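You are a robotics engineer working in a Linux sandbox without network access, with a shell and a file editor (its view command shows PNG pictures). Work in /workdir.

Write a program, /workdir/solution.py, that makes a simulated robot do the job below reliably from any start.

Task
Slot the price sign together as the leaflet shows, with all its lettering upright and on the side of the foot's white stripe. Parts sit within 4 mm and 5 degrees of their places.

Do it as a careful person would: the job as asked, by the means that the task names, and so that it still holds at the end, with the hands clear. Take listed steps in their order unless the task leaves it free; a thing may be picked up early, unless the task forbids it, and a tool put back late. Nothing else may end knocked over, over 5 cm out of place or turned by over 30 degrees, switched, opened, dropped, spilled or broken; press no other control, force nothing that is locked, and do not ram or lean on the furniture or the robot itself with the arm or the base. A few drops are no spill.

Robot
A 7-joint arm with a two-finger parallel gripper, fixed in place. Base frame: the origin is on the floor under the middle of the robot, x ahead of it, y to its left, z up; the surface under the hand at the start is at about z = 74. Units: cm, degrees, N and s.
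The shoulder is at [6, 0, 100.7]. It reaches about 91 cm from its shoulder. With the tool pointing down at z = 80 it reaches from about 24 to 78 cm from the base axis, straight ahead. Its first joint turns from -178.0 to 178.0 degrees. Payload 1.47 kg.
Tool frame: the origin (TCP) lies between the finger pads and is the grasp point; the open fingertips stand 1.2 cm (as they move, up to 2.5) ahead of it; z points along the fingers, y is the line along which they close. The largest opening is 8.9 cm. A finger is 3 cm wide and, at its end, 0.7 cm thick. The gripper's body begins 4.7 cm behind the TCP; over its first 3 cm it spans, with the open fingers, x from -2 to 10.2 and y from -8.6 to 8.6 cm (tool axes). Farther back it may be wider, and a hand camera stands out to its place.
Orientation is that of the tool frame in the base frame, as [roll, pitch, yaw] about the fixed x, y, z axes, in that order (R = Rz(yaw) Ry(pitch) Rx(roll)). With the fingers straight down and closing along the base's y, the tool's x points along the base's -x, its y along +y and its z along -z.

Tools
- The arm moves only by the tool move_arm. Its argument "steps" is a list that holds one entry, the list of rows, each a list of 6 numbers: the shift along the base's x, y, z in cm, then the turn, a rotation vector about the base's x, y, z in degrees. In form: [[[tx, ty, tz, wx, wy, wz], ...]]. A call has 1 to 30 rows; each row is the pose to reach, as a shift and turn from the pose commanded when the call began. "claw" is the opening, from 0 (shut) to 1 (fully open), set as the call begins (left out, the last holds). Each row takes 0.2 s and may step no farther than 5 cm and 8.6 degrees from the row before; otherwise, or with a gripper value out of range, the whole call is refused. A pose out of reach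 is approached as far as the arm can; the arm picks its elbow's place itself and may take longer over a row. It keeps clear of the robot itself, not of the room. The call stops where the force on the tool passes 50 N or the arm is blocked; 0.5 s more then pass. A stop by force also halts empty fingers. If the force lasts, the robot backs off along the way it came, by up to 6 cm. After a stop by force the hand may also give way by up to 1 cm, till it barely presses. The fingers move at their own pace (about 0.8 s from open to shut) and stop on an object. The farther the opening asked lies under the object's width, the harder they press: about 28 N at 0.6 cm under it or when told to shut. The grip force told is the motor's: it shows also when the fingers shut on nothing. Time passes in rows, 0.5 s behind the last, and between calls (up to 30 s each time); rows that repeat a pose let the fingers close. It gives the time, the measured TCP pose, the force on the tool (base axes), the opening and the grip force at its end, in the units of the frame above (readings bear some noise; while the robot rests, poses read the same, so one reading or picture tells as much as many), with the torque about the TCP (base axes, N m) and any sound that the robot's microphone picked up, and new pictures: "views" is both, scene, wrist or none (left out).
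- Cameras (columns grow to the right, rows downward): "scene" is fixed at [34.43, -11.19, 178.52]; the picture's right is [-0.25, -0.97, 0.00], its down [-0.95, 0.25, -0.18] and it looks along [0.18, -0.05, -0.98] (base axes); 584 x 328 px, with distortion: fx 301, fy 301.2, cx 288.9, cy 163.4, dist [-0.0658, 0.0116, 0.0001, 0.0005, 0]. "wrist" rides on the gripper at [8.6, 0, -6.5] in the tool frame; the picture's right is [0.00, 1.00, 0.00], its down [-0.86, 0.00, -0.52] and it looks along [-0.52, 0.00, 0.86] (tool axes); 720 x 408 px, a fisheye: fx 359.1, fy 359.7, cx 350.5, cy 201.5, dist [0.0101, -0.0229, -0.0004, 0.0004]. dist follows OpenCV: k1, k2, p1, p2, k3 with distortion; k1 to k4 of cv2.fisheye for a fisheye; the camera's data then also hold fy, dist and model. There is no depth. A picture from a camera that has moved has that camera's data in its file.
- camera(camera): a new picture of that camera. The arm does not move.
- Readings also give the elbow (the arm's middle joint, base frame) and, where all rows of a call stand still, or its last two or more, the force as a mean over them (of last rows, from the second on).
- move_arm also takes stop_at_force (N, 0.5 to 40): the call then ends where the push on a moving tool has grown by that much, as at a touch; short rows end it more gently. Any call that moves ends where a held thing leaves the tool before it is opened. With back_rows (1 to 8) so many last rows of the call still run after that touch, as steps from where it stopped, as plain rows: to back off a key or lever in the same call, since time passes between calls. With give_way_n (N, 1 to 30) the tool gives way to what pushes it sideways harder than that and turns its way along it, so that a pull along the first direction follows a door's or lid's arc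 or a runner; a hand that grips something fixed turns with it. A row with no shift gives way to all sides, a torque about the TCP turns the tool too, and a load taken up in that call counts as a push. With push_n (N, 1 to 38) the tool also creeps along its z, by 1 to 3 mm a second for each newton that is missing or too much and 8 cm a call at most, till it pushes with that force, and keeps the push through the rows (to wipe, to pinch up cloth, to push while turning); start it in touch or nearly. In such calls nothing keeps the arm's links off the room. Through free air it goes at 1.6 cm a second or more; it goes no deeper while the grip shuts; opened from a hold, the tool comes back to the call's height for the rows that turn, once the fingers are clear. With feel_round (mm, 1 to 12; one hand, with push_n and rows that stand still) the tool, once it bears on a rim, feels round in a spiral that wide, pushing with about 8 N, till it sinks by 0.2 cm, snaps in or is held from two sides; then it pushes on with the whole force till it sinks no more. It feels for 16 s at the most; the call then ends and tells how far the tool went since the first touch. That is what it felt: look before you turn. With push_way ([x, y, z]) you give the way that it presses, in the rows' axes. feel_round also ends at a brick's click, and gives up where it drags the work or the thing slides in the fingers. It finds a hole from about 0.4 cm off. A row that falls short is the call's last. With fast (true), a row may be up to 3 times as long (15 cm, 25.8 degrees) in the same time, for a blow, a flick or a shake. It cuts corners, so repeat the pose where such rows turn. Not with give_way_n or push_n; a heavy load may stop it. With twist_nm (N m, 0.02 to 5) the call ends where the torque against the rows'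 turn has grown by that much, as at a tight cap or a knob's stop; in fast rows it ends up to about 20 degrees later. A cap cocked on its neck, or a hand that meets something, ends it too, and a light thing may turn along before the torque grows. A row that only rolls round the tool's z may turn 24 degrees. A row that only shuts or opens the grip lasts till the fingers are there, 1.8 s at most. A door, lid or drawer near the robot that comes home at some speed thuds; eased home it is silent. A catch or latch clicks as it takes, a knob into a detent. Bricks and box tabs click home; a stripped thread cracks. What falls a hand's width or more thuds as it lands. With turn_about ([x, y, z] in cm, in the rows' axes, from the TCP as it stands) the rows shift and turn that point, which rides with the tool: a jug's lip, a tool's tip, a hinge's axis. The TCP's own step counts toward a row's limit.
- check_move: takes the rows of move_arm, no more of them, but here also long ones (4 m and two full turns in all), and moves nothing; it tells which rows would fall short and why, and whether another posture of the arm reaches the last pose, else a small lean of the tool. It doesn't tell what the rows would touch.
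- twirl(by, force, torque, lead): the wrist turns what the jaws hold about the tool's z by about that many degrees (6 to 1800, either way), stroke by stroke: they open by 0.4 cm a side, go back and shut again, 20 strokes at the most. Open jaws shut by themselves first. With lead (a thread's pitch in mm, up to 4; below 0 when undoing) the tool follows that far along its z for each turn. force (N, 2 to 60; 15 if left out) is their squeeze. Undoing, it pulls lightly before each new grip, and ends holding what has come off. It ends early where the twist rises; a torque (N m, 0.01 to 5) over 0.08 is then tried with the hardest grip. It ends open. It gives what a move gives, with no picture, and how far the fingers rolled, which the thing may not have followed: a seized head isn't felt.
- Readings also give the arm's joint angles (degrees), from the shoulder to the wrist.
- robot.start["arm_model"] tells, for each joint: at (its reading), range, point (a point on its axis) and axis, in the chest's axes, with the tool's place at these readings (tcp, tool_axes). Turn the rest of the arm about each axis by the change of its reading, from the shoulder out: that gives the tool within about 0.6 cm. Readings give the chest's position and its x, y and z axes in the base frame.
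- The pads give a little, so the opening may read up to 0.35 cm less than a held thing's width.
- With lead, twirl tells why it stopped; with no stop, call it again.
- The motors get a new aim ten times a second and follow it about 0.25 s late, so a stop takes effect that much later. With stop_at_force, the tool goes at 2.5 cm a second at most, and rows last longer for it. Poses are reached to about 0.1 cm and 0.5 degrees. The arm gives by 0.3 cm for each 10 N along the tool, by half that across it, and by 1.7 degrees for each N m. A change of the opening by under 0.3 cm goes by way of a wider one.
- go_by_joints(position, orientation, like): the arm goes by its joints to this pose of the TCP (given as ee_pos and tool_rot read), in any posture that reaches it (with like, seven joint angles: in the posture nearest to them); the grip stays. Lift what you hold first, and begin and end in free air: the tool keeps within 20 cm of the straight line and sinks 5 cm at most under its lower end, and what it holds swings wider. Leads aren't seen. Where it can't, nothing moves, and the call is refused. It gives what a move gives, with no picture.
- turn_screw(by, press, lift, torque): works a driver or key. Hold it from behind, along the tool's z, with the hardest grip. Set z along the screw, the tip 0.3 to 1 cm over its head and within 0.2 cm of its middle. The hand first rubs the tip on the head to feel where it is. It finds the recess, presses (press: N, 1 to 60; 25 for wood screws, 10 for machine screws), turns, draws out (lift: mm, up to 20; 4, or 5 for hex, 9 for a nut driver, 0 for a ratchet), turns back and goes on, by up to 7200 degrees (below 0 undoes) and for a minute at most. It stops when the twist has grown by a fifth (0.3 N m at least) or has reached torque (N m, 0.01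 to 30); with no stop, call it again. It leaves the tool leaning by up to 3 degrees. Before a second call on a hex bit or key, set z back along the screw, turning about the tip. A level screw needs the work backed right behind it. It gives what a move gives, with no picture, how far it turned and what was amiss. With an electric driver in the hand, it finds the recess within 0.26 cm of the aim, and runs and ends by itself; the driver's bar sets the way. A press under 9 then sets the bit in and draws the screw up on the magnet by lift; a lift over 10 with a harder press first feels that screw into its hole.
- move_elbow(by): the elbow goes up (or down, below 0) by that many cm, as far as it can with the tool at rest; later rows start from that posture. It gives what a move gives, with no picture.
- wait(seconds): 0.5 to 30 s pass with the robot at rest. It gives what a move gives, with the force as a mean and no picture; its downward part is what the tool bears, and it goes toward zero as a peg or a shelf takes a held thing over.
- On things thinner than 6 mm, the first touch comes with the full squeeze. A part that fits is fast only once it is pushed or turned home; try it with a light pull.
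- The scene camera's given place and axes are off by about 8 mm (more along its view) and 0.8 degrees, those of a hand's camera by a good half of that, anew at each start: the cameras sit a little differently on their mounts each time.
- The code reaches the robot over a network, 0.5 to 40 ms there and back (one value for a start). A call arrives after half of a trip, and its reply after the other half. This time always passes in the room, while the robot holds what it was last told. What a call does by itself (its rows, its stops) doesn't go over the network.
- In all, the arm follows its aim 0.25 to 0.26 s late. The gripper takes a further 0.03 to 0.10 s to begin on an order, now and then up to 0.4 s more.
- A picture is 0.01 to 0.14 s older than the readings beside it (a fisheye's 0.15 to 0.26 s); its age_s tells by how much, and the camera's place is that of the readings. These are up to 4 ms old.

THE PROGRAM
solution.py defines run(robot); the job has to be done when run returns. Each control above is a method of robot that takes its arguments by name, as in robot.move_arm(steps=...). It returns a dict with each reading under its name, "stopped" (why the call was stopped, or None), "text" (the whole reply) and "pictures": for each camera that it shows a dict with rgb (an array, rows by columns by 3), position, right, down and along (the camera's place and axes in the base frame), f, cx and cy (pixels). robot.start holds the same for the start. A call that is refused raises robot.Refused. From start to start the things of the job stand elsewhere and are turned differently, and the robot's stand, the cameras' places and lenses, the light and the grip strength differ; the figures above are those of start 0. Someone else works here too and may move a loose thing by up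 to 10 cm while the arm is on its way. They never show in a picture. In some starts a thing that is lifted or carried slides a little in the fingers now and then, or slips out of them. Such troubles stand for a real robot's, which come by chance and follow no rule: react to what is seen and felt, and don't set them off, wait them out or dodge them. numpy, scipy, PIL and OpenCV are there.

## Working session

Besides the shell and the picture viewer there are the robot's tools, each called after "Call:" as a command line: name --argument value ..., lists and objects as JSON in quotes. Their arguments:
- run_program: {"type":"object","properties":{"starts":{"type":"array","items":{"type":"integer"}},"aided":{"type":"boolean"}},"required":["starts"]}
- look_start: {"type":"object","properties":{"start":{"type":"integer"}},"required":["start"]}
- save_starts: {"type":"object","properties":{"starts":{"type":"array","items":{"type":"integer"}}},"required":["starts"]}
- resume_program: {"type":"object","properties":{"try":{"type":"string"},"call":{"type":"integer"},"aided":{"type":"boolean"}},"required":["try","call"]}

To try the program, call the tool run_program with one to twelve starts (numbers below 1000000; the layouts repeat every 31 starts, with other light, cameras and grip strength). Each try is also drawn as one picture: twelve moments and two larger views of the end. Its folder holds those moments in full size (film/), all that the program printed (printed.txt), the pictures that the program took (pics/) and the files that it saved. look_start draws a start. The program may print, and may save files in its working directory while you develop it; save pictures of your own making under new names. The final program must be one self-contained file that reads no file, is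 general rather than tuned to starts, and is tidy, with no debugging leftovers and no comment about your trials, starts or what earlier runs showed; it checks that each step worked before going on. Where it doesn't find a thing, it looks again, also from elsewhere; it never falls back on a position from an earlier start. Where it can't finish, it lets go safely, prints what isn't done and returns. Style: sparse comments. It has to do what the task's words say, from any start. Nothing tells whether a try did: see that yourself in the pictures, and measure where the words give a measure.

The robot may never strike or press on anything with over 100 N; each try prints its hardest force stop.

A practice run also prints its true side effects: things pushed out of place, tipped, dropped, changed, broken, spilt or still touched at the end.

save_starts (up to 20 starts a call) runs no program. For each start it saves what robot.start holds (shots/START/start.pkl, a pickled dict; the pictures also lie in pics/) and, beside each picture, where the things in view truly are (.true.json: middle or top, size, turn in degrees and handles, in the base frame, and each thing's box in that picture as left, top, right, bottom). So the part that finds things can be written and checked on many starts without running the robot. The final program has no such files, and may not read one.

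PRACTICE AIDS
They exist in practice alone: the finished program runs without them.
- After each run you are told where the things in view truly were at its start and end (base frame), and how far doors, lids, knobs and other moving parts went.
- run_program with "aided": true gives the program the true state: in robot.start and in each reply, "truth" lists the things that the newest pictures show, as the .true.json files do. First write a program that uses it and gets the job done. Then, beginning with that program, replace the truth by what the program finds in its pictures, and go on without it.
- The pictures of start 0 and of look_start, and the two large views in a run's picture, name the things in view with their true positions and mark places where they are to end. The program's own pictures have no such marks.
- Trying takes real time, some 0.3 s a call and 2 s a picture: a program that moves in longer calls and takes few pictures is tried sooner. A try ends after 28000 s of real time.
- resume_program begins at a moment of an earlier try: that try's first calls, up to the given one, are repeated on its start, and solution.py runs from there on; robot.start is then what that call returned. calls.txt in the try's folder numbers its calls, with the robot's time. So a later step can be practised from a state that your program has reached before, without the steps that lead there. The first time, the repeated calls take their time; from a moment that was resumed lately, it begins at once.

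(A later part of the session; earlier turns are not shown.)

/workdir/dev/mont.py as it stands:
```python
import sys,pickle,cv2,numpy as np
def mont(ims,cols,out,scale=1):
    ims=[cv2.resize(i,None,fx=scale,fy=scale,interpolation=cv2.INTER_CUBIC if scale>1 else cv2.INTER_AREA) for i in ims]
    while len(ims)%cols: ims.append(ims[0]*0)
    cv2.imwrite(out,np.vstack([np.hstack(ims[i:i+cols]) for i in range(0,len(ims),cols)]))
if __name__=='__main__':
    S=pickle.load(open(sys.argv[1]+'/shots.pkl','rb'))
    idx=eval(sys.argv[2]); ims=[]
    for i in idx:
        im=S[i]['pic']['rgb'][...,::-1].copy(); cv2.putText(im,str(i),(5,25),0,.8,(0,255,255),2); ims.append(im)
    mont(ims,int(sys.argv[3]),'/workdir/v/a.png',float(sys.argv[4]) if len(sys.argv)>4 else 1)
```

```bash
cd /workdir && cat src/b_view.py
```

```text
class Camera:
    """What is learnt about the wrist camera and the table: mount error, colour cast, height."""

    def __init__(self):
        self.offset, self.mount = None, np.eye(4)
        self.table = TABLE
        self.cast = None
        self.back = np.full(len(AREA_Y), 78.0)


class View:
    def __init__(self, camera, picture, tool, opening):
        self.camera, self.tool, self.opening = camera, tool, opening
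        self.rgb = picture["rgb"].astype(np.float32)
        if camera.offset is None:
            camera.offset = apply(inv(tool), picture["position"])
        self.nominal = shift(*apply(tool, camera.offset))
        axes = np.array([picture["right"], picture["down"], picture["along"]]).T
        self.nominal[:3, :3] = Rotation.from_matrix(axes).as_matrix()
        self.focal = np.array([picture["f"], picture["fy"]])
        self.middle = np.array([picture["cx"], picture["cy"]])
        self.distortion = np.r_[picture["dist"][3::-1], 1.0]
        self.maps = {}

    @property
    def pose(self):
        return self.nominal @ self.camera.mount

    def project(self, points):
        local = apply(inv(self.pose), points)
        radius = np.hypot(local[..., 0], local[..., 1]) + 1e-9
        angle = np.arctan2(radius, local[..., 2])
        bent = angle * np.polyval(self.distortion, np.minimum(angle, 1.3) ** 2)
        return local[..., :2] * (bent / radius)[..., None] * self.focal + self.middle

    def slope(self, points, normals):
        """Pixels that an edge moves along its normal for each cm that its point moves."""
        moved = self.project(points[:, None] + np.eye(3) * 0.01) - self.project(points)[:, None]
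        return (moved * normals[:, None]).sum(2) / 0.01

    def sees(self, points, boxes=()):
        pixels = self.project(points)
        size = np.array(self.rgb.shape[1::-1])
        seen = ((pixels > 3) & (pixels < size - 4)).all(1)
        seen &= norm((pixels - self.middle) / self.focal, axis=1) < 0.97
        for pose, half in finger_boxes(self.tool, self.opening) + list(boxes):
            back = inv(pose)
            start = apply(back, points)
            ray = apply(back, self.pose[:3, 3]) - start + 1e-9
            one, two = (-np.array(half) - start) / ray, (np.array(half) - start) / ray
            enter = np.maximum(np.minimum(one, two).max(1), 0)
            leave = np.minimum(np.maximum(one, two).min(1), 1)
            seen &= (leave - enter) * norm(ray, axis=1) < 0.05
        return seen

    def tones(self):
        """Log red/green, log blue/green and log green."""
        if "tones" not in self.maps:
            red, green, blue = cv2.split(np.log(cv2.GaussianBlur(self.rgb, (0, 0), 0.8) + 5))
            self.maps["tones"] = cv2.merge([red - green, blue - green, green])
        return self.maps["tones"]

    def likeness(self, colour):
        if colour not in self.maps:
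            red, blue, _ = cv2.split(self.tones() - self.camera.cast)
            margin = {
                "wood": np.minimum.reduce([(red - 0.6 * blue - 0.15) * 5, (red - 0.13) * 6, (0.85 - red) * 3,
                                           (blue + 0.6) * 3]),
                "red": (red + 0.7 * np.minimum(blue, 0) - 0.62) * 2.5,
                "yellow": (-blue - np.maximum(red, 0.22) - 0.02) * 4,
                "blue": (blue - 0.6 * np.maximum(red, 0) - 0.21) * 3,
                "table": np.minimum(0.13 - red, 0.2 - abs(blue)) * 8,
            }[colour]
            self.maps[colour] = np.clip(0.5 + margin, 0, 1).astype(np.float32)
        return self.maps[colour]

    def sample(self, image, pixels):
        flat = pixels.reshape(-1, 2).astype(np.float32)
        padded = np.resize(flat, (len(flat) // 256 + 1, 256, 2))
        values = cv2.remap(image, padded, None, cv2.INTER_LINEAR, borderMode=cv2.BORDER_REPLICATE)
        return values.reshape(-1, *image.shape[2:])[:len(flat)].reshape(pixels.shape[:-1] + image.shape[2:])

    def colour_at(self, colour, points):
        return self.sample(self.likeness(colour), self.project(points))

    def find_edges(self, shape, pose, radius, boxes, outline):
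        """Where the shape's edge samples lie in the picture: by its colour's outline, or by any contrast."""
        edges = shape.edges @ pose[:3, :3].T
        points = edges[:, 0] + pose[:3, 3]
        sight = self.pose[:3, 3] - points
        facing = (edges[:, 2:] * sight[:, None]).sum(2) / norm(sight, axis=1)[:, None]
        keep = (facing.max(1) > 0.06) & ((facing.min(1) < 0) | (not outline))
        keep[keep] = self.sees(points[keep], list(boxes) + [(pose, box - 0.03) for box in shape.boxes])
        edges, points = edges[keep], points[keep]
        pixels = self.project(points)
        along = self.project(points + edges[:, 1] * 0.05) - pixels
        along /= norm(along, axis=1)[:, None] + 1e-9
        normals = along[:, ::-1] * [1, -1]
        outward = self.project(points + (edges[:, 2] + edges[:, 3]) * 0.05) - pixels
        normals *= np.where((normals * outward).sum(1) < 0, -1, 1)[:, None]

        steps = np.arange(-radius - 1.5, radius + 1.51, 0.5)
        line = pixels[:, None] + normals[:, None] * steps[:, None]
        image = self.likeness(shape.colour) if outline else self.rgb
        profile = sum(self.sample(image, line + along[:, None] * k) for k in (-1.5, 0, 1.5)) / 3
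        if outline:
            strength = (profile[:, :-4] - profile[:, 4:]) / 0.15
        else:
            strength = norm(profile[:, :-4] - profile[:, 4:], axis=2) / (4 + 0.04 * profile.mean((1, 2)))[:, None]
        steps, rows = steps[2:-2], np.arange(len(points))
        peak = (strength[:, 1:-1] >= strength[:, :-2]) & (strength[:, 1:-1] > strength[:, 2:])
        merit = peak * np.sqrt(np.maximum(strength[:, 1:-1], 0)) * np.exp(-0.5 * (steps[1:-1] / radius) ** 2)
        best = merit.argmax(1) + 1
        left, top, right = (strength[rows, best + k] for k in (-1, 0, 1))
        offset = steps[best] + np.clip(0.25 * (left - right) / (left - 2 * top + right - 1e-6), -0.5, 0.5)
        weight = np.clip(top / 3, 0, 1) * (top > 1) * peak[rows, best - 1]
        on_table = points[:, 2] < self.camera.table + 0.3
        return dict(view=self, points=shape.edges[keep, 0], pixels=pixels + normals * offset[:, None],
                    normals=normals, weight=weight, trust=np.where(on_table, 0.25, 1.0))


def misses(found, pose):
    view, points = found["view"], apply(pose, found["points"])
    miss = ((found["pixels"] - view.project(points)) * found["normals"]).sum(1)
    return miss, view.slope(points, found["normals"]), points


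def motion_rows(slope, points, frame):
    """Change of each miss for a shift (cm) and turn (degrees) about and along the frame's axes."""
    arm = np.cross(points - frame[:3, 3], slope)
    return np.hstack([slope @ frame[:3, :3], np.radians(arm @ frame[:3, :3])])


def nudge(change):
    return shift(*change[:3]) @ spin(change[3:])


class Fit:
    """The pose at which rigidly joined shapes best match the edges in some views.

    pieces are (shape, pose in the whole); freedom is the spread allowed for each shift and turn
    in the axes of `axes`; reach is how far (cm) an edge may lie from where it is expected.
    """

    def __init__(self, pieces, pose, views, freedom, reach, boxes=(), axes=None):
        self.pieces, self.views = pieces, views
        frame = placed(np.eye(4) if axes is None else axes, pose[:3, 3])
        freedom = np.array(freedom, float)
        prior = np.diag(1 / np.maximum(freedom, 1e-5) ** 2)
        change, self.pose = np.zeros(6), pose
        for stage in (reach, reach * 0.6, reach * 0.3, 0, 0):
            self.found = []
            for view, (shape, place) in itertools.product(views, pieces):
                others = [(self.pose @ p, box - 0.03) for s, p in pieces if p is not place for box in s.boxes]
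                scale = view.focal[0] / norm((self.pose @ place)[:3, 3] - view.pose[:3, 3])
                radius = np.clip(round(stage * scale), 3, 40) if stage else max(2, round(0.18 * scale))
                found = view.find_edges(shape, self.pose @ place, radius, others + list(boxes), stage > 0)
                found.update(points=apply(place, found["points"]), spread=radius / 3, leeway=max(1, 0.13 * scale))
                self.found.append(found)
            for _ in range(3):
                matrix, vector = prior.copy(), -prior @ change
                for found in self.found:
                    miss, slope, points = misses(found, self.pose)
                    rows = motion_rows(slope, points, placed(frame, self.pose[:3, 3]))
                    weight = found["weight"] * found["trust"] / (1 + (miss / found["spread"]) ** 2)
                    matrix += rows.T @ (rows * weight[:, None])
                    vector += rows.T @ (miss * weight)
                change += np.linalg.solve(matrix, vector)
                self.pose = frame @ nudge(change) @ inv(frame) @ pose
        self.change, self.strayed = change, norm(change[:3]) > 3 * reach + 0.3
        self.judge(boxes)

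    def judge(self, boxes):
        """match: the least share, over the part's axes, of expected edges that were met. tint: colour agreement."""
        met, expected, tints = np.zeros(3), np.zeros(3), []
        for found in self.found:
            miss, slope, _ = misses(found, self.pose)
            share = (slope @ self.pose[:3, :3]) ** 2
            share *= (found["trust"] / (share.sum(1) + 1e-9))[:, None]
            expected += share.sum(0)
            met += share[(abs(miss) < found["leeway"]) & (found["weight"] > 0)].sum(0)
        self.seen = expected.sum()
        self.match = min([met.sum() / (self.seen + 1e-9)] + list((met + 1) / (expected + 1)))
        for view, (shape, place) in itertools.product(self.views, self.pieces[:1]):
            pose = self.pose @ place
            inside = apply(pose, shape.half * grid(*[np.linspace(-0.85, 0.85, 7 if h > 2 else 2) * min(1, h / 2)
                                                     for h in shape.half]))
            tints.extend(view.colour_at(shape.colour, inside[view.sees(inside, boxes)]))
        self.tint = float(np.mean(tints)) if tints else 0.0

    @property
    def good(self):
        least_tint = 0.25 if self.pieces[0][0].colour == "wood" and self.match > 0.75 else 0.55
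        return self.seen > 25 and self.match > 0.5 and self.tint > least_tint and not self.strayed

    @property
    def merit(self):
        return self.match * min(self.tint, 0.8) * min(self.seen, 300) ** 0.5


def calibrate(camera, sightings):
    """Adjust the camera's mount, the table's height and the poses of parts lying on it, all together."""
    count = 7 + 3 * len(sightings)
    prior = np.diag(1 / np.r_[0.6, 0.6, 1.0, 0.6, 0.6, 0.6, 1.0, np.full(count - 7, 50.0)] ** 2)
    for _ in range(4):
        so_far = np.r_[camera.mount[:3, 3], turn_between(np.eye(4), camera.mount), camera.table - TABLE]
        matrix, vector = prior.copy(), -prior @ np.r_[so_far, np.zeros(count - 7)]
        for i, (part, edges) in enumerate(sightings):
            for found in edges:
                miss, slope, points = misses(found, part.pose)
                rows = np.zeros((len(miss), count))
                rows[:, :6] = -motion_rows(slope, points, found["view"].pose)
                own = motion_rows(slope, points, shift(*part.pose[:3, 3]))
                rows[:, 6], rows[:, 7 + 3 * i:10 + 3 * i] = own[:, 2], own[:, [0, 1, 5]]
                weight = found["weight"] * found["trust"] / (1 + (miss / max(0.5, np.median(abs(miss)))) ** 2)
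                matrix += rows.T @ (rows * weight[:, None])
                vector += rows.T @ (miss * weight)
        change = np.linalg.solve(matrix, vector)
        camera.mount = camera.mount @ nudge(change[:6])
        camera.table += change[6]
        for (part, _), (x, y, yaw) in zip(sightings, change[7:].reshape(-1, 3)):
            part.pose = placed(turn("z", yaw) @ part.pose, part.pose[:3, 3] + [x, y, change[6]])
```

```bash
sleep 570; cat /workdir/dev/mc1.txt
```

```text
0 L26 k5 red name slat on name slat rest [40.  6.] y 51s 4.8 >x 3.7 >z 0.2 >sign
1 L14 k4 blue price slat on price slat rest [76. 17.] y 65s 3.1 >y 3.6 >x 3.3 >z 0.3 >sign
2 L25 k2 upright on table [ 59. -48.] y 1s 0.4 >sign
3 L25 k0 upright on table [ 61. -58.] x 27s 0.5 >sign 0.7 >sign shove3 shove3 TROUBLE no shove
4 L22 k9 header on table [ 77. -22.] y 1s TROUBLE no shove
5 L20 k7 yellow name slat on name slat rest [58. -0.] y 52s 4.1 >x 3.0 >z 0.4 >sign
6 L13 k4 blue price slat on price slat rest [70. 10.] y 55s 3.0 >y 3.0 >x 2.7 >z 0.5 >sign
7 L29 k5 red name slat on foot [ 57. -27.] y 2s TROUBLE no shove
8 L22 k2 upright on table [ 50. -41.] y 1s 0.6 >sign
9 L13 k8 yellow price slat on name slat rest [58.  8.] y 10s 4.5 >z 0.5 >sign
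10 L24 k9 header on table [ 38. -12.] y 52s 2.9 >x 3.5 >z 0.5 >sign
11 L4 k0 upright on table [ 62. -45.] x 11s 1.1 >sign 1.1 >sign 0.6 >sign
12 L18 k2 upright on foot [ 58. -10.] x 2s 2.2 >sign
13 L27 k8 yellow price slat on table [67. 16.] y 25s 4.9 >x 2.7 >z 1.0 >sign
14 L4 k7 yellow name slat on name slat rest [47. 11.] y 49s 4.2 >x 2.6 >z 0.3 >sign
15 L28 k6 red price slat on table [69.  9.] y 25s 2.9 >y 6.9 >z 0.4 >sign
16 L16 k4 blue price slat on price slat rest [71.  5.] y 26s 6.0 >x 2.6 >z 0.3 >sign
17 L22 k8 yellow price slat on table [67. -3.] y 10s 3.1 >z 1.0 >sign
18 L27 k3 blue name slat on name slat rest [57. 28.] y 53s 6.0 >x 2.8 >z 0.5 >sign
19 L18 k3 blue name slat on name slat rest [52.  2.] y 53s 4.8 >x 4.5 >z 0.2 >sign
20 L27 k2 upright on table [71. -6.] x 2s 3.6 >sign
21 L9 k7 yellow name slat on name slat rest [53.  4.] y 54s 4.1 >x 4.0 >z 0.5 >sign
22 L23 k3 blue name slat on table [72. -7.] y 49s 4.7 >x 4.2 >z 0.3 >sign
23 L1 k6 red price slat on table [ 72. -16.] y 19s 3.2 >x 4.5 >z 1.4 >sign
24 L11 k2 upright on table [ 52. -19.] x 3s 1.1 >sign
25 L15 k0 upright on table [ 61. -46.] y 13s 1.1 >sign 1.3 >sign 1.0 >sign
26 L26 k3 blue name slat on table [55. -7.] y 44s 5.4 >x 3.7 >z 0.2 >sign
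27 L0 k6 red price slat on table [ 59. -12.] y 26s 3.4 >y 3.9 >z 0.3 >sign
28 L20 k8 yellow price slat on price slat rest [77. -1.] y 39s 3.9 >y 2.8 >x 3.4 >z 0.4 >sign
29 L28 k0 upright on table [ 51. -44.] y 12s 1.3 >sign 1.3 >sign
30 L3 k1 upright on foot [ 63. -34.] x 42s shove3 shove3 shove3 shove3 shove3 shove3 shove3 TROUBLE the upright can't be taken the right way round
31 L17 k8 yellow price slat on table [69. -8.] y 17s 9.2 >x 3.1 >z 0.6 >sign
32 L27 k0 upright on table [ 62. -36.] y 10s 0.6 >sign 2.0 >sign 0.6 >sign
33 L27 k3 blue name slat on foot [60.  3.] y 51s 3.9 >x 3.5 >z 0.5 >sign
34 L1 k0 upright on table [ 55. -63.] y 9s 0.7 >sign 0.8 >sign 1.0 >sign
35 L3 k3 blue name slat on table [52.  3.] y 50s 8.3 >x 4.0 >z 0.3 >sign
36 L11 k1 upright on table [ 61. -26.] y 5s 0.5 >sign 0.7 >sign
37 L4 k6 red price slat on price slat rest [77. 16.] y 14s 4.4 >z 0.3 >sign
```

```bash
cd /workdir && sed -i "s/^DROP = None.*/DROP = [('blue name slat|blue price slat|red name slat', 'lift|lift|way'), ('header', 'lift|way')]/" dev/rec.py && sh build.sh && grep -n "^DROP" solution.py && cat dev/lib.py | head -20; cat build.sh
```

```text
1688:DROP = [('blue name slat|blue price slat|red name slat', 'lift|lift|way'), ('header', 'lift|way')]
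import glob,pickle,sys,os
exec(''.join(open(f).read() for f in sorted(glob.glob('/workdir/src/[a-y]*.py'))))
np.set_printoptions(precision=2,suppress=True,linewidth=170)
def oldviews(d,cam):
    out=[]
    for s in pickle.load(open(d+'/shots.pkl','rb')):
        T=shift(*s['p']); T[:3,:3]=s['R']; out.append(View(cam,s['pic'],T,s['w']))
    return out
def yawof(T): return np.degrees(np.arctan2(T[1,0],T[0,0]))
def draw(v,fits,scale=1):
    im=cv2.resize(np.clip(v.rgb,0,255).astype('u1')[...,::-1],None,fx=scale,fy=scale,interpolation=cv2.INTER_CUBIC).copy()
    for fit in fits:
        for f in fit.found:
            if f['view'] is not v: continue
            m,_,P=misses(f,fit.pose)
            for u,mm,w in zip(v.project(P),m,f['weight']):
                cv2.circle(im,tuple(int(k) for k in np.round((u+.5)*scale-.5)),0 if scale<2 else 1,(0,255,0) if abs(mm)<1 and w>0 else (255,0,255),-1)
    return im
from mont import mont
def loadlog(d):
cd /workdir; cat src/[a-y]*.py dev/rec.py > solution.py; python3 -m py_compile solution.py; rm -rf __pycache__
```

Call:
run_program --starts '[22,0,3,5,6,7,9,11]' --aided true

```text
start 22: the program ran to its end; ended at 979 s after 363 calls; force stops 0; side effects: none; picture: runs/021_start22/film.png
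truly, at the start (base frame, cm): sign foot middle [54.4, -20.1, 75.4], turned 14.0 degrees; grooved upright middle [54.4, -38.0, 75.1], turned -66.0 degrees; grooved upright middle [56.0, -46.8, 75.1], turned -89.0 degrees; grooved upright middle [58.9, -55.4, 75.1], turned -105.0 degrees; blue name slat middle [52.2, 0.2, 76.9], turned -97.0 degrees; red name slat middle [41.3, 1.5, 76.9], turned -97.0 degrees; yellow name slat middle [46.7, 0.9, 76.9], turned -97.0 degrees; blue price slat middle [74.9, 4.0, 76.9], turned -80.0 degrees; red price slat middle [80.3, 5.0, 76.9], turned -80.0 degrees; yellow price slat middle [69.5, 3.0, 76.9], turned -80.0 degrees; header rail middle [75.4, -16.8, 76.2], turned -80.0 degrees; name slat rest middle [46.7, 0.9, 74.8], turned -97.0 degrees; red line plug middle [50.0, 23.4, 74.8], turned -18.0 degrees; blue line plug middle [55.4, 23.4, 74.8], turned -18.0 degrees; yellow line plug middle [60.8, 23.4, 74.8], turned -18.0 degrees; price slat rest middle [74.9, 4.0, 74.8], turned -80.0 degrees
truly, at the end (base frame, cm): sign foot middle [54.4, -20.0, 75.4], turned 14.0 degrees; grooved upright middle [58.3, -19.1, 83.8], turned 14.0 degrees; grooved upright middle [65.6, -17.3, 83.8], turned 14.0 degrees; grooved upright middle [43.2, -22.8, 83.8], turned -166.0 degrees; blue name slat middle [50.7, -21.0, 79.1], turned 14.0 degrees; red name slat middle [58.0, 15.9, 81.1], turned 88.0 degrees; yellow name slat middle [46.7, 0.9, 76.9], turned -97.0 degrees; blue price slat middle [61.8, -18.2, 79.1], turned 14.0 degrees; red price slat middle [80.4, 5.0, 76.9], turned -80.0 degrees; yellow price slat middle [69.5, 3.0, 76.9], turned -80.0 degrees; header rail middle [75.4, -16.8, 76.2], turned -80.0 degrees; blue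 line plug middle [55.4, 23.4, 74.8], turned -18.0 degrees; yellow line plug middle [60.8, 23.4, 74.8], turned -18.0 degrees; red line plug middle [50.0, 23.4, 74.8], turned -18.0 degrees; white line plug middle [66.2, 23.4, 74.8], turned -18.0 degrees; name slat rest middle [46.7, 0.9, 74.8], turned -97.0 degrees
Not done: the red name slat is no longer where it was. Missing from the sign: red name slat, red price slat, yellow name slat, yellow price slat, header.
calls 362 real 1754 cpu 463 troubles 10

start 0: the program ran to its end; ended at 751 s after 323 calls; force stops 0; side effects: none; picture: runs/021_start0/film.png
truly, at the start (base frame, cm): sign foot middle [66.8, -20.2, 75.4], turned -99.0 degrees; grooved upright middle [49.3, -37.4, 75.1], turned -68.0 degrees; grooved upright middle [60.4, -46.0, 75.1], turned -83.0 degrees; grooved upright middle [60.0, -55.2, 75.1], turned -74.0 degrees; blue name slat middle [50.6, 1.7, 76.9], turned -77.0 degrees; red name slat middle [39.9, -0.9, 76.9], turned -77.0 degrees; yellow name slat middle [45.2, 0.4, 76.9], turned -77.0 degrees; blue price slat middle [63.9, 8.1, 76.9], turned -68.0 degrees; red price slat middle [69.0, 10.1, 76.9], turned -68.0 degrees; yellow price slat middle [58.8, 6.0, 76.9], turned -68.0 degrees; header rail middle [41.2, -22.5, 76.2], turned 16.0 degrees; name slat rest middle [45.2, 0.4, 74.8], turned -77.0 degrees
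truly, at the end (base frame, cm): sign foot middle [66.8, -20.2, 75.4], turned -99.0 degrees; grooved upright middle [66.2, -24.1, 83.8], turned -99.0 degrees; grooved upright middle [65.0, -31.6, 83.8], turned 81.0 degrees; grooved upright middle [68.6, -8.8, 83.8], turned 81.0 degrees; blue name slat middle [67.4, -16.5, 79.1], turned -99.0 degrees; red name slat middle [67.4, -16.6, 83.7], turned -99.0 degrees; yellow name slat middle [67.4, -16.5, 88.3], turned -99.0 degrees; blue price slat middle [65.6, -27.8, 79.1], turned -99.0 degrees; red price slat middle [65.6, -27.9, 83.7], turned -99.0 degrees; yellow price slat middle [65.6, -27.9, 88.3], turned -99.0 degrees; header rail middle [66.8, -20.2, 93.0], turned -99.0 degrees; name slat rest middle [45.2, 0.4, 74.8], turned -77.0 degrees; price slat rest middle [63.9, 8.1, 74.8], turned -68.0 degrees; price sign leaflet middle [88.1, -37.4, 87.3], turned -95.0 degrees
calls 319 real 1282 cpu 207 troubles 2

start 3: the program ran to its end; ended at 859 s after 353 calls; force stops 0; side effects: none; picture: runs/021_start3/film.png
truly, at the start (base frame, cm): sign foot middle [63.2, -20.8, 75.4], turned -91.0 degrees; grooved upright middle [52.1, -40.5, 75.1], turned -86.0 degrees; grooved upright middle [58.2, -46.6, 75.1], turned -89.0 degrees; grooved upright middle [53.3, -54.7, 75.1], turned -96.0 degrees; blue name slat middle [48.4, 0.6, 76.9], turned -89.0 degrees; red name slat middle [37.4, 0.5, 76.9], turned -89.0 degrees; yellow name slat middle [42.9, 0.6, 76.9], turned -89.0 degrees; blue price slat middle [63.6, 4.6, 76.9], turned -96.0 degrees; red price slat middle [69.1, 4.0, 76.9], turned -96.0 degrees; yellow price slat middle [58.1, 5.2, 76.9], turned -96.0 degrees; header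 rail middle [45.8, -21.9, 76.2], turned -58.0 degrees; name slat rest middle [42.9, 0.6, 74.8], turned -89.0 degrees
truly, at the end (base frame, cm): sign foot middle [63.1, -20.8, 75.4], turned -91.0 degrees; grooved upright middle [63.1, -24.8, 83.8], turned 90.0 degrees; grooved upright middle [63.0, -32.3, 83.8], turned 89.0 degrees; grooved upright middle [63.3, -9.2, 83.8], turned 89.0 degrees; blue name slat middle [63.2, -17.1, 79.1], turned -91.0 degrees; red name slat middle [63.2, -16.9, 83.7], turned -91.0 degrees; yellow name slat middle [63.2, -17.0, 88.3], turned -90.0 degrees; blue price slat middle [63.0, -28.6, 79.1], turned -91.0 degrees; red price slat middle [63.1, -28.5, 83.7], turned -91.0 degrees; yellow price slat middle [63.1, -28.5, 88.3], turned -91.0 degrees; header rail middle [63.2, -20.8, 93.0], turned -91.0 degrees; name slat rest middle [42.6, 0.5, 74.8], turned -89.0 degrees; price sign leaflet middle [82.3, -41.3, 87.3], turned -93.0 degrees; price slat rest middle [63.3, 4.6, 74.8], turned -96.0 degrees
calls 349 real 1436 cpu 230 troubles 2

start 5: the program ran to its end; ended at 711 s after 319 calls; force stops 0; side effects: none; picture: runs/021_start5/film.png
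truly, at the start (base frame, cm): sign foot middle [54.1, -12.0, 75.4], turned -90.0 degrees; grooved upright middle [59.8, -31.1, 75.1], turned -86.0 degrees; grooved upright middle [58.3, -38.8, 75.1], turned -95.0 degrees; grooved upright middle [56.5, -47.2, 75.1], turned -94.0 degrees; blue name slat middle [60.9, 14.0, 76.9], turned -88.0 degrees; red name slat middle [49.9, 13.7, 76.9], turned -88.0 degrees; yellow name slat middle [55.4, 13.9, 76.9], turned -88.0 degrees; blue price slat middle [72.3, 3.4, 76.9], turned -86.0 degrees; red price slat middle [77.8, 3.8, 76.9], turned -86.0 degrees; yellow price slat middle [66.9, 3.0, 76.9], turned -86.0 degrees; header rail middle [38.0, -18.4, 76.2], turned 118.0 degrees
truly, at the end (base frame, cm): sign foot middle [54.1, -12.0, 75.4], turned -90.0 degrees; grooved upright middle [54.0, -23.5, 83.8], turned 89.0 degrees; grooved upright middle [54.0, -16.1, 83.8], turned 90.0 degrees; grooved upright middle [54.1, -0.5, 83.8], turned -90.0 degrees; blue name slat middle [54.1, -8.3, 79.1], turned -90.0 degrees; red name slat middle [54.1, -8.2, 83.7], turned -90.0 degrees; yellow name slat middle [54.1, -8.4, 88.3], turned -90.0 degrees; blue price slat middle [54.0, -19.8, 79.1], turned -90.0 degrees; red price slat middle [54.0, -19.9, 83.7], turned -90.0 degrees; yellow price slat middle [54.0, -19.8, 88.3], turned -90.0 degrees; header rail middle [54.1, -12.1, 93.0], turned -90.0 degrees; price slat rest middle [72.1, 3.3, 74.8], turned -86.0 degrees; plastic cup middle [91.5, -1.0, 80.4], turned 90.0 degrees; name slat rest middle [55.4, 13.9, 74.8], turned -89.0 degrees; plastic cup middle [91.3, 6.7, 80.4], turned 130.0 degrees; price sign leaflet middle [87.7, -34.2, 87.3], turned -103.0 degrees
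calls 314 real 1155 cpu 159 troubles 3

start 6: the program ran to its end; ended at 605 s after 263 calls; force stops 0; side effects: none; picture: runs/021_start6/film.png
truly, at the start (base frame, cm): sign foot middle [69.0, -6.9, 75.4], turned -100.0 degrees; grooved upright middle [68.3, -28.2, 75.1], turned -95.0 degrees; grooved upright middle [50.4, -35.7, 75.1], turned -87.0 degrees; grooved upright middle [60.1, -45.6, 75.1], turned -130.0 degrees; blue name slat middle [52.8, 16.1, 76.9], turned -68.0 degrees; red name slat middle [42.6, 11.9, 76.9], turned -68.0 degrees; yellow name slat middle [47.7, 14.0, 76.9], turned -68.0 degrees; blue price slat middle [67.1, 18.2, 76.9], turned -86.0 degrees; red price slat middle [72.6, 18.5, 76.9], turned -86.0 degrees; yellow price slat middle [61.6, 17.8, 76.9], turned -86.0 degrees; header rail middle [47.0, -10.4, 76.2], turned -95.0 degrees
truly, at the end (base frame, cm): sign foot middle [69.0, -6.9, 75.4], turned -100.0 degrees; grooved upright middle [68.3, -10.9, 83.8], turned 80.0 degrees; grooved upright middle [67.0, -18.2, 83.8], turned 80.0 degrees; grooved upright middle [70.9, 4.4, 83.8], turned 80.0 degrees; blue name slat middle [69.6, -3.2, 79.1], turned -100.0 degrees; red name slat middle [69.6, -3.2, 83.7], turned -100.0 degrees; yellow name slat middle [69.6, -3.1, 88.3], turned -100.0 degrees; blue price slat middle [67.6, -14.5, 79.1], turned -100.0 degrees; red price slat middle [67.7, -14.5, 83.7], turned -100.0 degrees; yellow price slat middle [67.7, -14.5, 88.3], turned -100.0 degrees; header rail middle [69.0, -6.9, 93.0], turned -100.0 degrees; name slat rest middle [47.7, 14.0, 74.8], turned -68.0 degrees; price slat rest middle [67.4, 18.2, 74.8], turned -87.0 degrees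; plastic cup middle [91.5, 4.0, 80.4], turned 90.0 degrees; plastic cup middle [91.3, 11.7, 80.4], turned 130.0 degrees; price sign leaflet middle [90.6, -23.8, 87.3], turned -91.0 degrees
calls 258 real 1046 cpu 151 troubles 2

start 7: the program ran to its end; ended at 836 s after 277 calls; force stops 0; side effects: none; picture: runs/021_start7/film.png
truly, at the start (base frame, cm): sign foot middle [66.6, -8.5, 75.4], turned -131.0 degrees; grooved upright middle [57.4, -29.8, 75.1], turned -98.0 degrees; grooved upright middle [59.3, -36.3, 75.1], turned -84.0 degrees; grooved upright middle [69.2, -43.6, 75.1], turned -96.0 degrees; blue name slat middle [55.9, 17.8, 76.9], turned -100.0 degrees; red name slat middle [45.0, 19.7, 76.9], turned -100.0 degrees; yellow name slat middle [50.5, 18.8, 76.9], turned -100.0 degrees; blue price slat middle [74.1, 12.8, 76.9], turned -107.0 degrees; red price slat middle [79.4, 11.2, 76.9], turned -107.0 degrees; yellow price slat middle [68.8, 14.5, 76.9], turned -107.0 degrees; header rail middle [42.6, -11.5, 76.2], turned -126.0 degrees; name slat rest middle [50.5, 18.8, 74.8], turned -100.0 degrees; price slat rest middle [74.1, 12.8, 74.8], turned -107.0 degrees
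truly, at the end (base frame, cm): sign foot middle [66.6, -8.4, 75.4], turned -131.0 degrees; grooved upright middle [64.0, -11.4, 83.8], turned 49.0 degrees; grooved upright middle [59.0, -17.1, 83.8], turned 49.0 degrees; grooved upright middle [74.2, 0.3, 83.8], turned 49.0 degrees; blue name slat middle [54.3, 18.8, 76.0], turned -99.0 degrees; red name slat middle [46.0, 19.7, 76.9], turned -99.0 degrees; yellow name slat middle [51.5, 18.7, 76.9], turned -99.0 degrees; blue price slat middle [74.1, 12.8, 76.9], turned -107.0 degrees; red price slat middle [79.4, 11.2, 76.9], turned -107.0 degrees; yellow price slat middle [68.8, 14.5, 76.9], turned -107.0 degrees; header rail middle [42.6, -11.5, 76.2], turned -126.0 degrees; name slat rest middle [51.5, 18.8, 74.8], turned -99.0 degrees; blue line plug middle [55.4, 33.4, 74.8], turned -18.0 degrees; red line plug middle [50.0, 33.4, 74.8], turned -18.0 degrees; yellow line plug middle [60.8, 33.4, 74.8], turned -18.0 degrees; white line plug middle [66.2, 33.4, 74.8], turned -18.0 degrees
Not done: the fingers did not get the blue name slat squarely. Missing from the sign: blue name slat, blue price slat, red name slat, red price slat, yellow name slat, yellow price slat, header.
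calls 275 real 1529 cpu 359 troubles 8

start 9: the program ran to its end; ended at 735 s after 331 calls; force stops 0; side effects: none; picture: runs/021_start9/film.png
truly, at the start (base frame, cm): sign foot middle [66.2, -18.5, 75.4], turned -101.0 degrees; grooved upright middle [51.6, -37.9, 75.1], turned -83.0 degrees; grooved upright middle [55.3, -45.4, 75.1], turned -98.0 degrees; grooved upright middle [57.2, -55.4, 75.1], turned -114.0 degrees; blue name slat middle [54.6, 4.5, 76.9], turned -94.0 degrees; red name slat middle [43.7, 5.4, 76.9], turned -94.0 degrees; yellow name slat middle [49.1, 5.0, 76.9], turned -94.0 degrees; blue price slat middle [68.5, 5.1, 76.9], turned -91.0 degrees; red price slat middle [73.9, 5.0, 76.9], turned -91.0 degrees; yellow price slat middle [63.0, 5.2, 76.9], turned -91.0 degrees; header rail middle [37.8, -22.8, 76.2], turned 154.0 degrees; name slat rest middle [49.1, 5.0, 74.8], turned -94.0 degrees; price slat rest middle [68.5, 5.1, 74.8], turned -91.0 degrees
truly, at the end (base frame, cm): sign foot middle [66.2, -18.4, 75.4], turned -101.0 degrees; grooved upright middle [65.4, -22.4, 83.8], turned 79.0 degrees; grooved upright middle [64.0, -29.7, 83.8], turned 79.0 degrees; grooved upright middle [68.3, -7.2, 83.8], turned 79.0 degrees; blue name slat middle [66.9, -14.8, 79.1], turned -101.0 degrees; red name slat middle [66.9, -14.7, 83.7], turned -101.0 degrees; yellow name slat middle [66.9, -14.8, 88.3], turned -101.0 degrees; blue price slat middle [64.7, -26.1, 79.1], turned -101.0 degrees; red price slat middle [64.7, -26.1, 83.7], turned -101.0 degrees; yellow price slat middle [64.7, -26.1, 88.3], turned -101.0 degrees; header rail middle [66.2, -18.4, 93.0], turned -101.0 degrees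; name slat rest middle [49.1, 5.0, 74.8], turned -94.0 degrees; price slat rest middle [68.6, 5.1, 74.8], turned -91.0 degrees; plastic cup middle [91.5, -6.0, 80.4], turned 90.0 degrees; price sign leaflet middle [88.7, -34.3, 87.3], turned -90.0 degrees
calls 328 real 1257 cpu 183 troubles 2

start 11: the program ran to its end; ended at 874 s after 383 calls; force stops 0; side effects: none; picture: runs/021_start11/film.png
truly, at the start (base frame, cm): sign foot middle [65.5, 2.8, 75.4], turned 49.0 degrees; grooved upright middle [55.7, -18.3, 75.1], turned -98.0 degrees; grooved upright middle [62.3, -25.5, 75.1], turned -102.0 degrees; grooved upright middle [66.8, -34.3, 75.1], turned -76.0 degrees; blue name slat middle [61.2, 31.8, 76.9], turned -80.0 degrees; red name slat middle [50.3, 29.9, 76.9], turned -80.0 degrees; yellow name slat middle [55.8, 30.9, 76.9], turned -80.0 degrees; blue price slat middle [73.3, 23.4, 76.9], turned -104.0 degrees; red price slat middle [78.6, 22.1, 76.9], turned -104.0 degrees; yellow price slat middle [68.0, 24.8, 76.9], turned -104.0 degrees; header rail middle [44.1, 5.3, 76.2], turned -89.0 degrees; red line plug middle [50.0, 43.4, 74.8], turned -18.0 degrees; name slat rest middle [55.8, 30.9, 74.8], turned -80.0 degrees; blue line plug middle [55.4, 43.4, 74.8], turned -18.0 degrees
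truly, at the end (base frame, cm): sign foot middle [65.4, 2.8, 75.4], turned 49.0 degrees; grooved upright middle [68.1, 5.9, 83.8], turned 49.0 degrees; grooved upright middle [73.0, 11.6, 83.8], turned 50.0 degrees; grooved upright middle [57.9, -5.9, 83.8], turned 49.0 degrees; blue name slat middle [63.0, 0.1, 79.1], turned 49.0 degrees; red name slat middle [63.0, 0.1, 83.7], turned 49.0 degrees; yellow name slat middle [63.0, 0.0, 88.3], turned 49.0 degrees; blue price slat middle [70.6, 8.8, 79.1], turned 49.0 degrees; red price slat middle [70.5, 8.8, 83.7], turned 50.0 degrees; yellow price slat middle [70.6, 8.8, 88.3], turned 49.0 degrees; header rail middle [65.5, 2.8, 93.0], turned 49.0 degrees; price slat rest middle [72.9, 23.5, 74.8], turned -105.0 degrees; name slat rest middle [55.6, 30.8, 74.8], turned -80.0 degrees; plastic cup middle [91.5, 14.0, 80.4], turned 90.0 degrees; plastic cup middle [91.3, 21.7, 80.4], turned 130.0 degrees; plastic cup middle [91.1, 29.4, 80.4], turned 170.0 degrees
calls 380 real 1440 cpu 211 troubles 2
```

```bash
cd /workdir/runs && for s in 0 3 5 6 9 11; do echo == $s; grep -E "^(>>|any way|trace of|plan (blue|red n|head)|shove|read|MEND|press)" 021_start$s/trace.txt | cut -c1-170; done; cat ../dev/mc1.txt | tail -n +39 | grep -E "TROUBLE|shove"; wc -l ../dev/mc1.txt
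```

```text
== 0
>> test drops [{'name': np.str_('blue name slat'), 'where': np.str_('lift'), 'skip': 0, 'last': None}, {'name': np.str_('header'), 'where': np.str_('way'), 'skip': 0, 'la
plan blue name slat 0.26 [-0.  0. -1.] [0.  0.  3.1] [0. 0. 0.] 3.2 [ -0.61  11.66   2.61 133.57  -0.92  34.8   78.78]
>> TEST DROP blue name slat lift
>> Trouble: the arm was stopped: the held thing left the tool; the commanded pose is now the measured one
trace of blue name slat [50.54  1.63 76.85]
any way blue name slat [51.6   2.25 75.9 ] [0. 1. 0.] 0.83 lying 0.36 1
read blue name slat 0.4514212 0.9377695
plan blue name slat 3.91 [-0.57  0.82 -0.  ] [ 0.7  -2.55  0.  ] [0. 0. 0.] 7.0000000000000036 [ -60.31   38.51   52.34  120.26    2.68   49.23 -115.27]
plan blue name slat 2.95 [-0.71  0.   -0.71] [0.7  0.   2.52] [0. 0. 0.] 3.2 [16.09 44.29 -1.86 81.22 11.44 98.55 11.36]
plan blue name slat 0.58 [-0.  0. -1.] [0.  0.  3.1] [0. 0. 0.] 3.2 [ 25.61   4.63  -1.62 144.55   0.26  30.83  23.77]
plan blue price slat 0.17 [-0.  0. -1.] [0.  0.  3.1] [0. 0. 0.] 3.2 [ 4.77 33.38  3.59 99.61 -2.69 47.11 77.22]
plan red name slat 0.65 [-0.  0. -1.] [0.  0.  3.1] [0. 0. 0.] 3.2 [ -2.82  -5.65   1.22 155.53   0.24  30.13  74.65]
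plan header 0.35 [-0.  0. -1.] [0.  0.  1.8] [0. 0. 0.] 5.4 [-36.42  10.44   3.62 139.8   -1.31  29.8  -47.65]
>> TEST DROP header way
>> Trouble: the arm was stopped: the held thing left the tool; the commanded pose is now the measured one
trace of header [44.8   0.   74.45]
trace of header [ 44.4  -12.4   82.95]
any way header [ 50.01 -21.83  77.61] [0.1  0.07 0.99] 0.94 lying 0.30 1
read header 0.96712434 0.28187165
plan header 0.25 [-0.  0. -1.] [0.  0.  1.8] [0. 0. 0.] 5.4 [-26.47  16.36  -0.46 130.05   5.18  27.33  10.76]
== 3
>> test drops [{'name': np.str_('blue price slat'), 'where': np.str_('lift'), 'skip': 0, 'last': None}, {'name': np.str_('header'), 'where': np.str_('way'), 'skip': 0, 'l
MEND upright 0.1305165608426788
plan blue name slat 0.33 [ 0.  0. -1.] [0.  0.  3.1] [0. 0. 0.] 3.2 [  2.38   8.44  -1.52 138.24   0.41  33.32 -90.22]
plan blue price slat 0.17 [-0.  0. -1.] [0.  0.  3.1] [0. 0. 0.] 3.2 [ 15.22  32.89 -12.24 101.41   9.11  46.66  94.39]
>> TEST DROP blue price slat lift
>> Trouble: the arm was stopped: the held thing left the tool; the commanded pose is now the measured one
trace of blue price slat [61.2  5.6 74.4]
any way blue price slat [61.32  5.56 75.95] [ 0.01 -1.    0.02] 0.74 lying 0.25 1
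plan blue price slat 4.94 [ 0.    0.57 -0.82] [-0.   -2.26  0.7 ] [0. 0. 0.] 8.5 [ 71.99  79.61 -73.75 138.02 -26.61 -54.9   92.37]
read blue price slat 0.985319 0.6739232
plan blue price slat 0.21 [-0.  0. -1.] [0.  0.  3.1] [0. 0. 0.] 3.2 [ 23.68  10.44  -1.61 136.8    0.54  32.75  20.18]
plan red name slat 2.55 [ 0.  0. -1.] [0.  0.  3.1] [0. 0. 0.] 3.2 [ 47.66 -15.   -50.9  159.65 -22.32  31.91 -73.84]
plan header 0.18 [-0.  0. -1.] [0.  0.  1.8] [0. 0. 0.] 5.4 [-36.15  15.89   7.28 132.01  -3.73  32.27  31.88]
>> TEST DROP header way
>> Trouble: the arm was stopped: the held thing left the tool; the commanded pose is now the measured one
trace of header [61.6  4.8 74.4]
trace of header [ 49.2 -12.   74.4]
trace of header [ 51.2 -22.   74.4]
trace of header [60.8  4.8 74.4]
trace of header [ 49.2 -12.4  74.4]
trace of header [ 51.2 -22.4  74.4]
any way header [ 51.16 -21.57  76.2 ] [-0.  0. -1.] 0.92 lying 0.92 1
read header 0.31223652 0.9872737
plan header 0.22 [-0.  0. -1.] [0.  0.  1.8] [0. 0. 0.] 5.4 [-20.88  22.56  -4.73 121.51   3.11  36.04  48.83]
== 5
>> test drops [{'name': np.str_('blue price slat'), 'where': np.str_('lift'), 'skip': 0, 'last': None}, {'name': np.str_('header'), 'where': np.str_('lift'), 'skip': 0, '
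plan blue name slat 0.2 [ 0.  0. -1.] [0.  0.  3.1] [0. 0. 0.] 3.2 [ 17.26  30.09  -3.31 105.     2.34  44.97 -78.81]
plan blue price slat 0.29 [-0.  0. -1.] [0.  0.  3.1] [0. 0. 0.] 3.2 [ 10.59  49.48 -11.65  72.62  10.32  58.9   83.7 ]
>> TEST DROP blue price slat lift
>> Trouble: the arm was stopped: the held thing left the tool; the commanded pose is now the measured one
trace of blue price slat [72.3   3.42 76.9 ]
any way blue price slat [71.39  4.83 77.87] [ 0.   -0.01 -1.  ] 0.90 lying 0.46 1
read blue price slat 0.5628331 0.99416465
plan blue price slat 0.27 [-0.  0. -1.] [0.  0.  3.1] [0. 0. 0.] 3.2 [ 12.12  46.31 -11.4   76.58   9.69  57.55  82.14]
plan red name slat 0.21 [ 0.  0. -1.] [0.  0.  3.1] [0. 0. 0.] 3.2 [ 20.46  13.56  -3.08 130.77   1.24  35.69 -75.09]
MEND red price slat inf
>> Trouble: the red price slat is not in its place
trace of red price slat [ 53.96 -19.83  83.7 ]
any way red price slat [ 53.41 -19.97  91.37] [ 0.29  0.26 -0.92] 0.91 lying 0.60 1
read red price slat 0.42643106 0.93305826
plan header 0.66 [ 0.  0. -1.] [0.  0.  1.8] [0. 0. 0.] 5.4 [-28.2    2.97  -1.84 149.97   0.21  27.06  31.44]
>> TEST DROP header lift
>> Trouble: the arm was stopped: the held thing left the tool; the commanded pose is now the measured one
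trace of header [ 37.95 -18.44  76.25]
any way header [ 38.36 -18.56  76.25] [-0.  0.  1.] 0.97 lying 0.97 1
read header 0.94593644 0.21443583
plan header 0.44 [ 0.  0. -1.] [0.  0.  1.8] [0. 0. 0.] 5.4 [-27.5    3.68  -2.34 149.04   0.32  27.28  38.2 ]
== 6
>> test drops [{'name': np.str_('blue price slat'), 'where': np.str_('lift'), 'skip': 0, 'last': None}, {'name': np.str_('header'), 'where': np.str_('lift'), 'skip': 0, '
plan blue name slat 0.24 [ 0.  0. -1.] [0.  0.  3.1] [0. 0. 0.] 3.2 [  9.58  19.29   9.59 122.63  -5.08  38.44 -89.57]
plan blue price slat 0.2 [ 0.  0. -1.] [0.  0.  3.1] [0. 0. 0.] 3.2 [  9.36  43.73   9.7   82.52  -8.23  54.44 -72.27]
>> TEST DROP blue price slat lift
>> Trouble: the arm was stopped: the held thing left the tool; the commanded pose is now the measured one
trace of blue price slat [67.16 18.16 76.85]
any way blue price slat [67.05 18.77 76.81] [-0.    0.01  1.  ] 0.84 lying 0.28 1
read blue price slat 0.9876791 0.67636347
plan blue price slat 0.19 [ 0.  0. -1.] [0.  0.  3.1] [0. 0. 0.] 3.2 [  9.85  43.59   9.63  82.91  -8.11  53.8  -71.61]
plan red name slat 0.38 [ 0.  0. -1.] [0.  0.  3.1] [0. 0. 0.] 3.2 [ 19.15   2.11  -1.03 146.42   0.08  31.47 -94.26]
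plan header 0.26 [ 0.  0. -1.] [0.  0.  1.8] [0. 0. 0.] 5.4 [-22.48  11.32   7.98 138.7   -3.11  30.12 -97.08]
>> TEST DROP header lift
>> Trouble: the arm was stopped: the held thing left the tool; the commanded pose is now the measured one
trace of header [ 47.03 -10.37  76.2 ]
any way header [ 46.97 -10.19  76.19] [-0. -0. -1.] 0.92 lying 0.91 1
read header 0.34563443 0.9049676
plan header 0.32 [ 0.  0. -1.] [0.  0.  1.8] [0. 0. 0.] 5.4 [-22.35  11.19   8.1  138.9   -3.13  30.06 -99.12]
== 9
>> test drops [{'name': np.str_('blue price slat'), 'where': np.str_('way'), 'skip': 0, 'last': None}, {'name': np.str_('header'), 'where': np.str_('way'), 'skip': 0, 'la
plan blue name slat 0.22 [ 0.  0. -1.] [0.  0.  3.1] [0. 0. 0.] 3.2 [  8.08  18.11  -2.78 124.08   1.4   37.83 -81.24]
plan blue price slat 0.24 [ 0.  0. -1.] [0.  0.  3.1] [0. 0. 0.] 3.2 [  6.33  41.1   -2.14  86.45   1.77  52.48 -85.23]
>> TEST DROP blue price slat way
>> Trouble: the arm was stopped: the held thing left the tool; the commanded pose is now the measured one
trace of blue price slat [58.4  -6.   76.94]
any way blue price slat [58.5  -6.12 74.32] [ 0.   -1.   -0.01] 0.99 lying 0.98 1
read blue price slat 0.5693485 0.9682139
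plan blue price slat 3.27 [0.71 0.71 0.  ] [-0.7 -2.5 -0. ] [0. 0. 0.] 7.000000000000002 [ 57.46  50.61 -53.13 116.02 -10.58  36.17 107.34]
plan blue price slat 2.62 [ 0.71  0.   -0.71] [-0.7  -0.    2.52] [0. 0. 0.] 3.2000000000000006 [-36.8   50.14   2.94  78.75 -25.6   91.05 -25.16]
plan blue price slat 0.26 [-0.  0. -1.] [0.  0.  3.1] [0. 0. 0.] 3.2 [-50.1   17.88   1.67 125.7   -0.87  36.43 -17.79]
plan red name slat 0.37 [ 0.  0. -1.] [0.  0.  3.1] [0. 0. 0.] 3.2 [ 10.15   1.48  -2.08 147.21   0.1   31.3  -77.56]
plan header 0.39 [ 0.  0. -1.] [0.  0.  1.8] [0. 0. 0.] 5.4 [-36.37   6.46   0.63 145.42  -0.16  28.12  -9.27]
>> TEST DROP header way
>> Trouble: the arm was stopped: the held thing left the tool; the commanded pose is now the measured one
trace of header [ 42.4  -22.8   76.94]
any way header [ 47.97 -20.8   76.23] [ 0. -0. -1.] 0.96 lying 0.95 1
read header 0.23082529 0.9643012
plan header 0.18 [ 0.  0. -1.] [0.  0.  1.8] [0. 0. 0.] 5.4 [-30.59  17.78   4.09 128.92  -2.29  33.35 -45.93]
== 11
>> test drops [{'name': np.str_('blue price slat'), 'where': np.str_('way'), 'skip': 0, 'last': None}, {'name': np.str_('header'), 'where': np.str_('way'), 'skip': 0, 'la
MEND upright 0.15472406131490746
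plan blue name slat 0.46 [-0.  0. -1.] [0.  0.  3.1] [0. 0. 0.] 3.2 [ 40.7   44.01 -14.43  82.95  12.26  54.6  103.14]
plan blue price slat 1.62 [ 0.  0. -1.] [0.  0.  3.1] [0. 0. 0.] 3.2 [ 21.32  65.02  -5.31  43.99   5.08  71.15 -58.53]
>> TEST DROP blue price slat way
>> Trouble: the arm was stopped: the held thing left the tool; the commanded pose is now the measured one
trace of blue price slat [66.   21.6  74.39]
trace of blue price slat [64.    9.6  82.89]
trace of yellow price slat [68.   24.82 76.79]
trace of yellow price slat [68.   25.6  76.89]
any way yellow price slat [67.9  25.71 76.07] [ 1.   -0.01 -0.01] 0.52 lying 0.11 1
trace of blue price slat [66.   21.2  74.39]
any way blue price slat [65.21 20.35 76.05] [ 0.    0.42 -0.91] 0.89 lying 0.20 1
trace of yellow price slat [68.8  26.   74.39]
any way yellow price slat [67.74 24.98 76.81] [0.   0.01 1.  ] 0.79 lying 0.17 1
read yellow price slat 0.955645 0.15960611
plan blue price slat 6.55 [0.71 0.   0.71] [-0.7   0.   -3.42] [0. 0. 0.] 3.2 [  22.01   33.23    5.16  111.7  -100.78   34.33   98.47]
read blue price slat 0.7353195 0.97372
plan blue price slat 2.81 [-0.71  0.   -0.71] [0.7  0.   2.52] [0. 0. 0.] 3.2 [-10.71  51.19 -11.02  77.42  -6.23  94.51 -19.15]
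plan blue price slat 0.44 [-0.  0. -1.] [0.  0.  3.1] [0. 0. 0.] 3.2 [-36.61  15.75   5.57 129.12  -2.62  35.23 -59.07]
plan red name slat 0.48 [-0.  0. -1.] [0.  0.  3.1] [0. 0. 0.] 3.2 [ 46.41  25.88 -13.16 112.9    8.52  42.13 108.3 ]
plan header 0.59 [-0.  0. -1.] [0.  0.  1.8] [0. 0. 0.] 5.4 [ 14.15   5.61  -6.08 146.76   1.27  27.68  96.46]
>> TEST DROP header way
>> Trouble: the arm was stopped: the held thing left the tool; the commanded pose is now the measured one
trace of header [46.   13.2  75.39]
any way header [48.77  6.54 77.66] [-0.11 -0.05  0.99] 0.93 lying 0.28 1
read header 0.98325795 0.28893137
plan header 0.43 [-0.  0. -1.] [0.  0.  1.8] [0. 0. 0.] 5.4 [  8.7    8.65   1.34 140.3  -11.91  27.36  86.12]
57 L2 k6 red price slat on table [79. -5.] y 1s TROUBLE no shove
61 L13 k3 blue name slat on name slat rest [55.  8.] y 9s TROUBLE no shove
68 L15 k3 blue name slat on name slat rest [61. 22.] y 79s shove9 8.0 >x 3.0 >z 0.6 >sign
81 L1 k3 blue name slat on name slat rest [58.  6.] y 4s TROUBLE no shove
82 ../dev/mc1.txt
```

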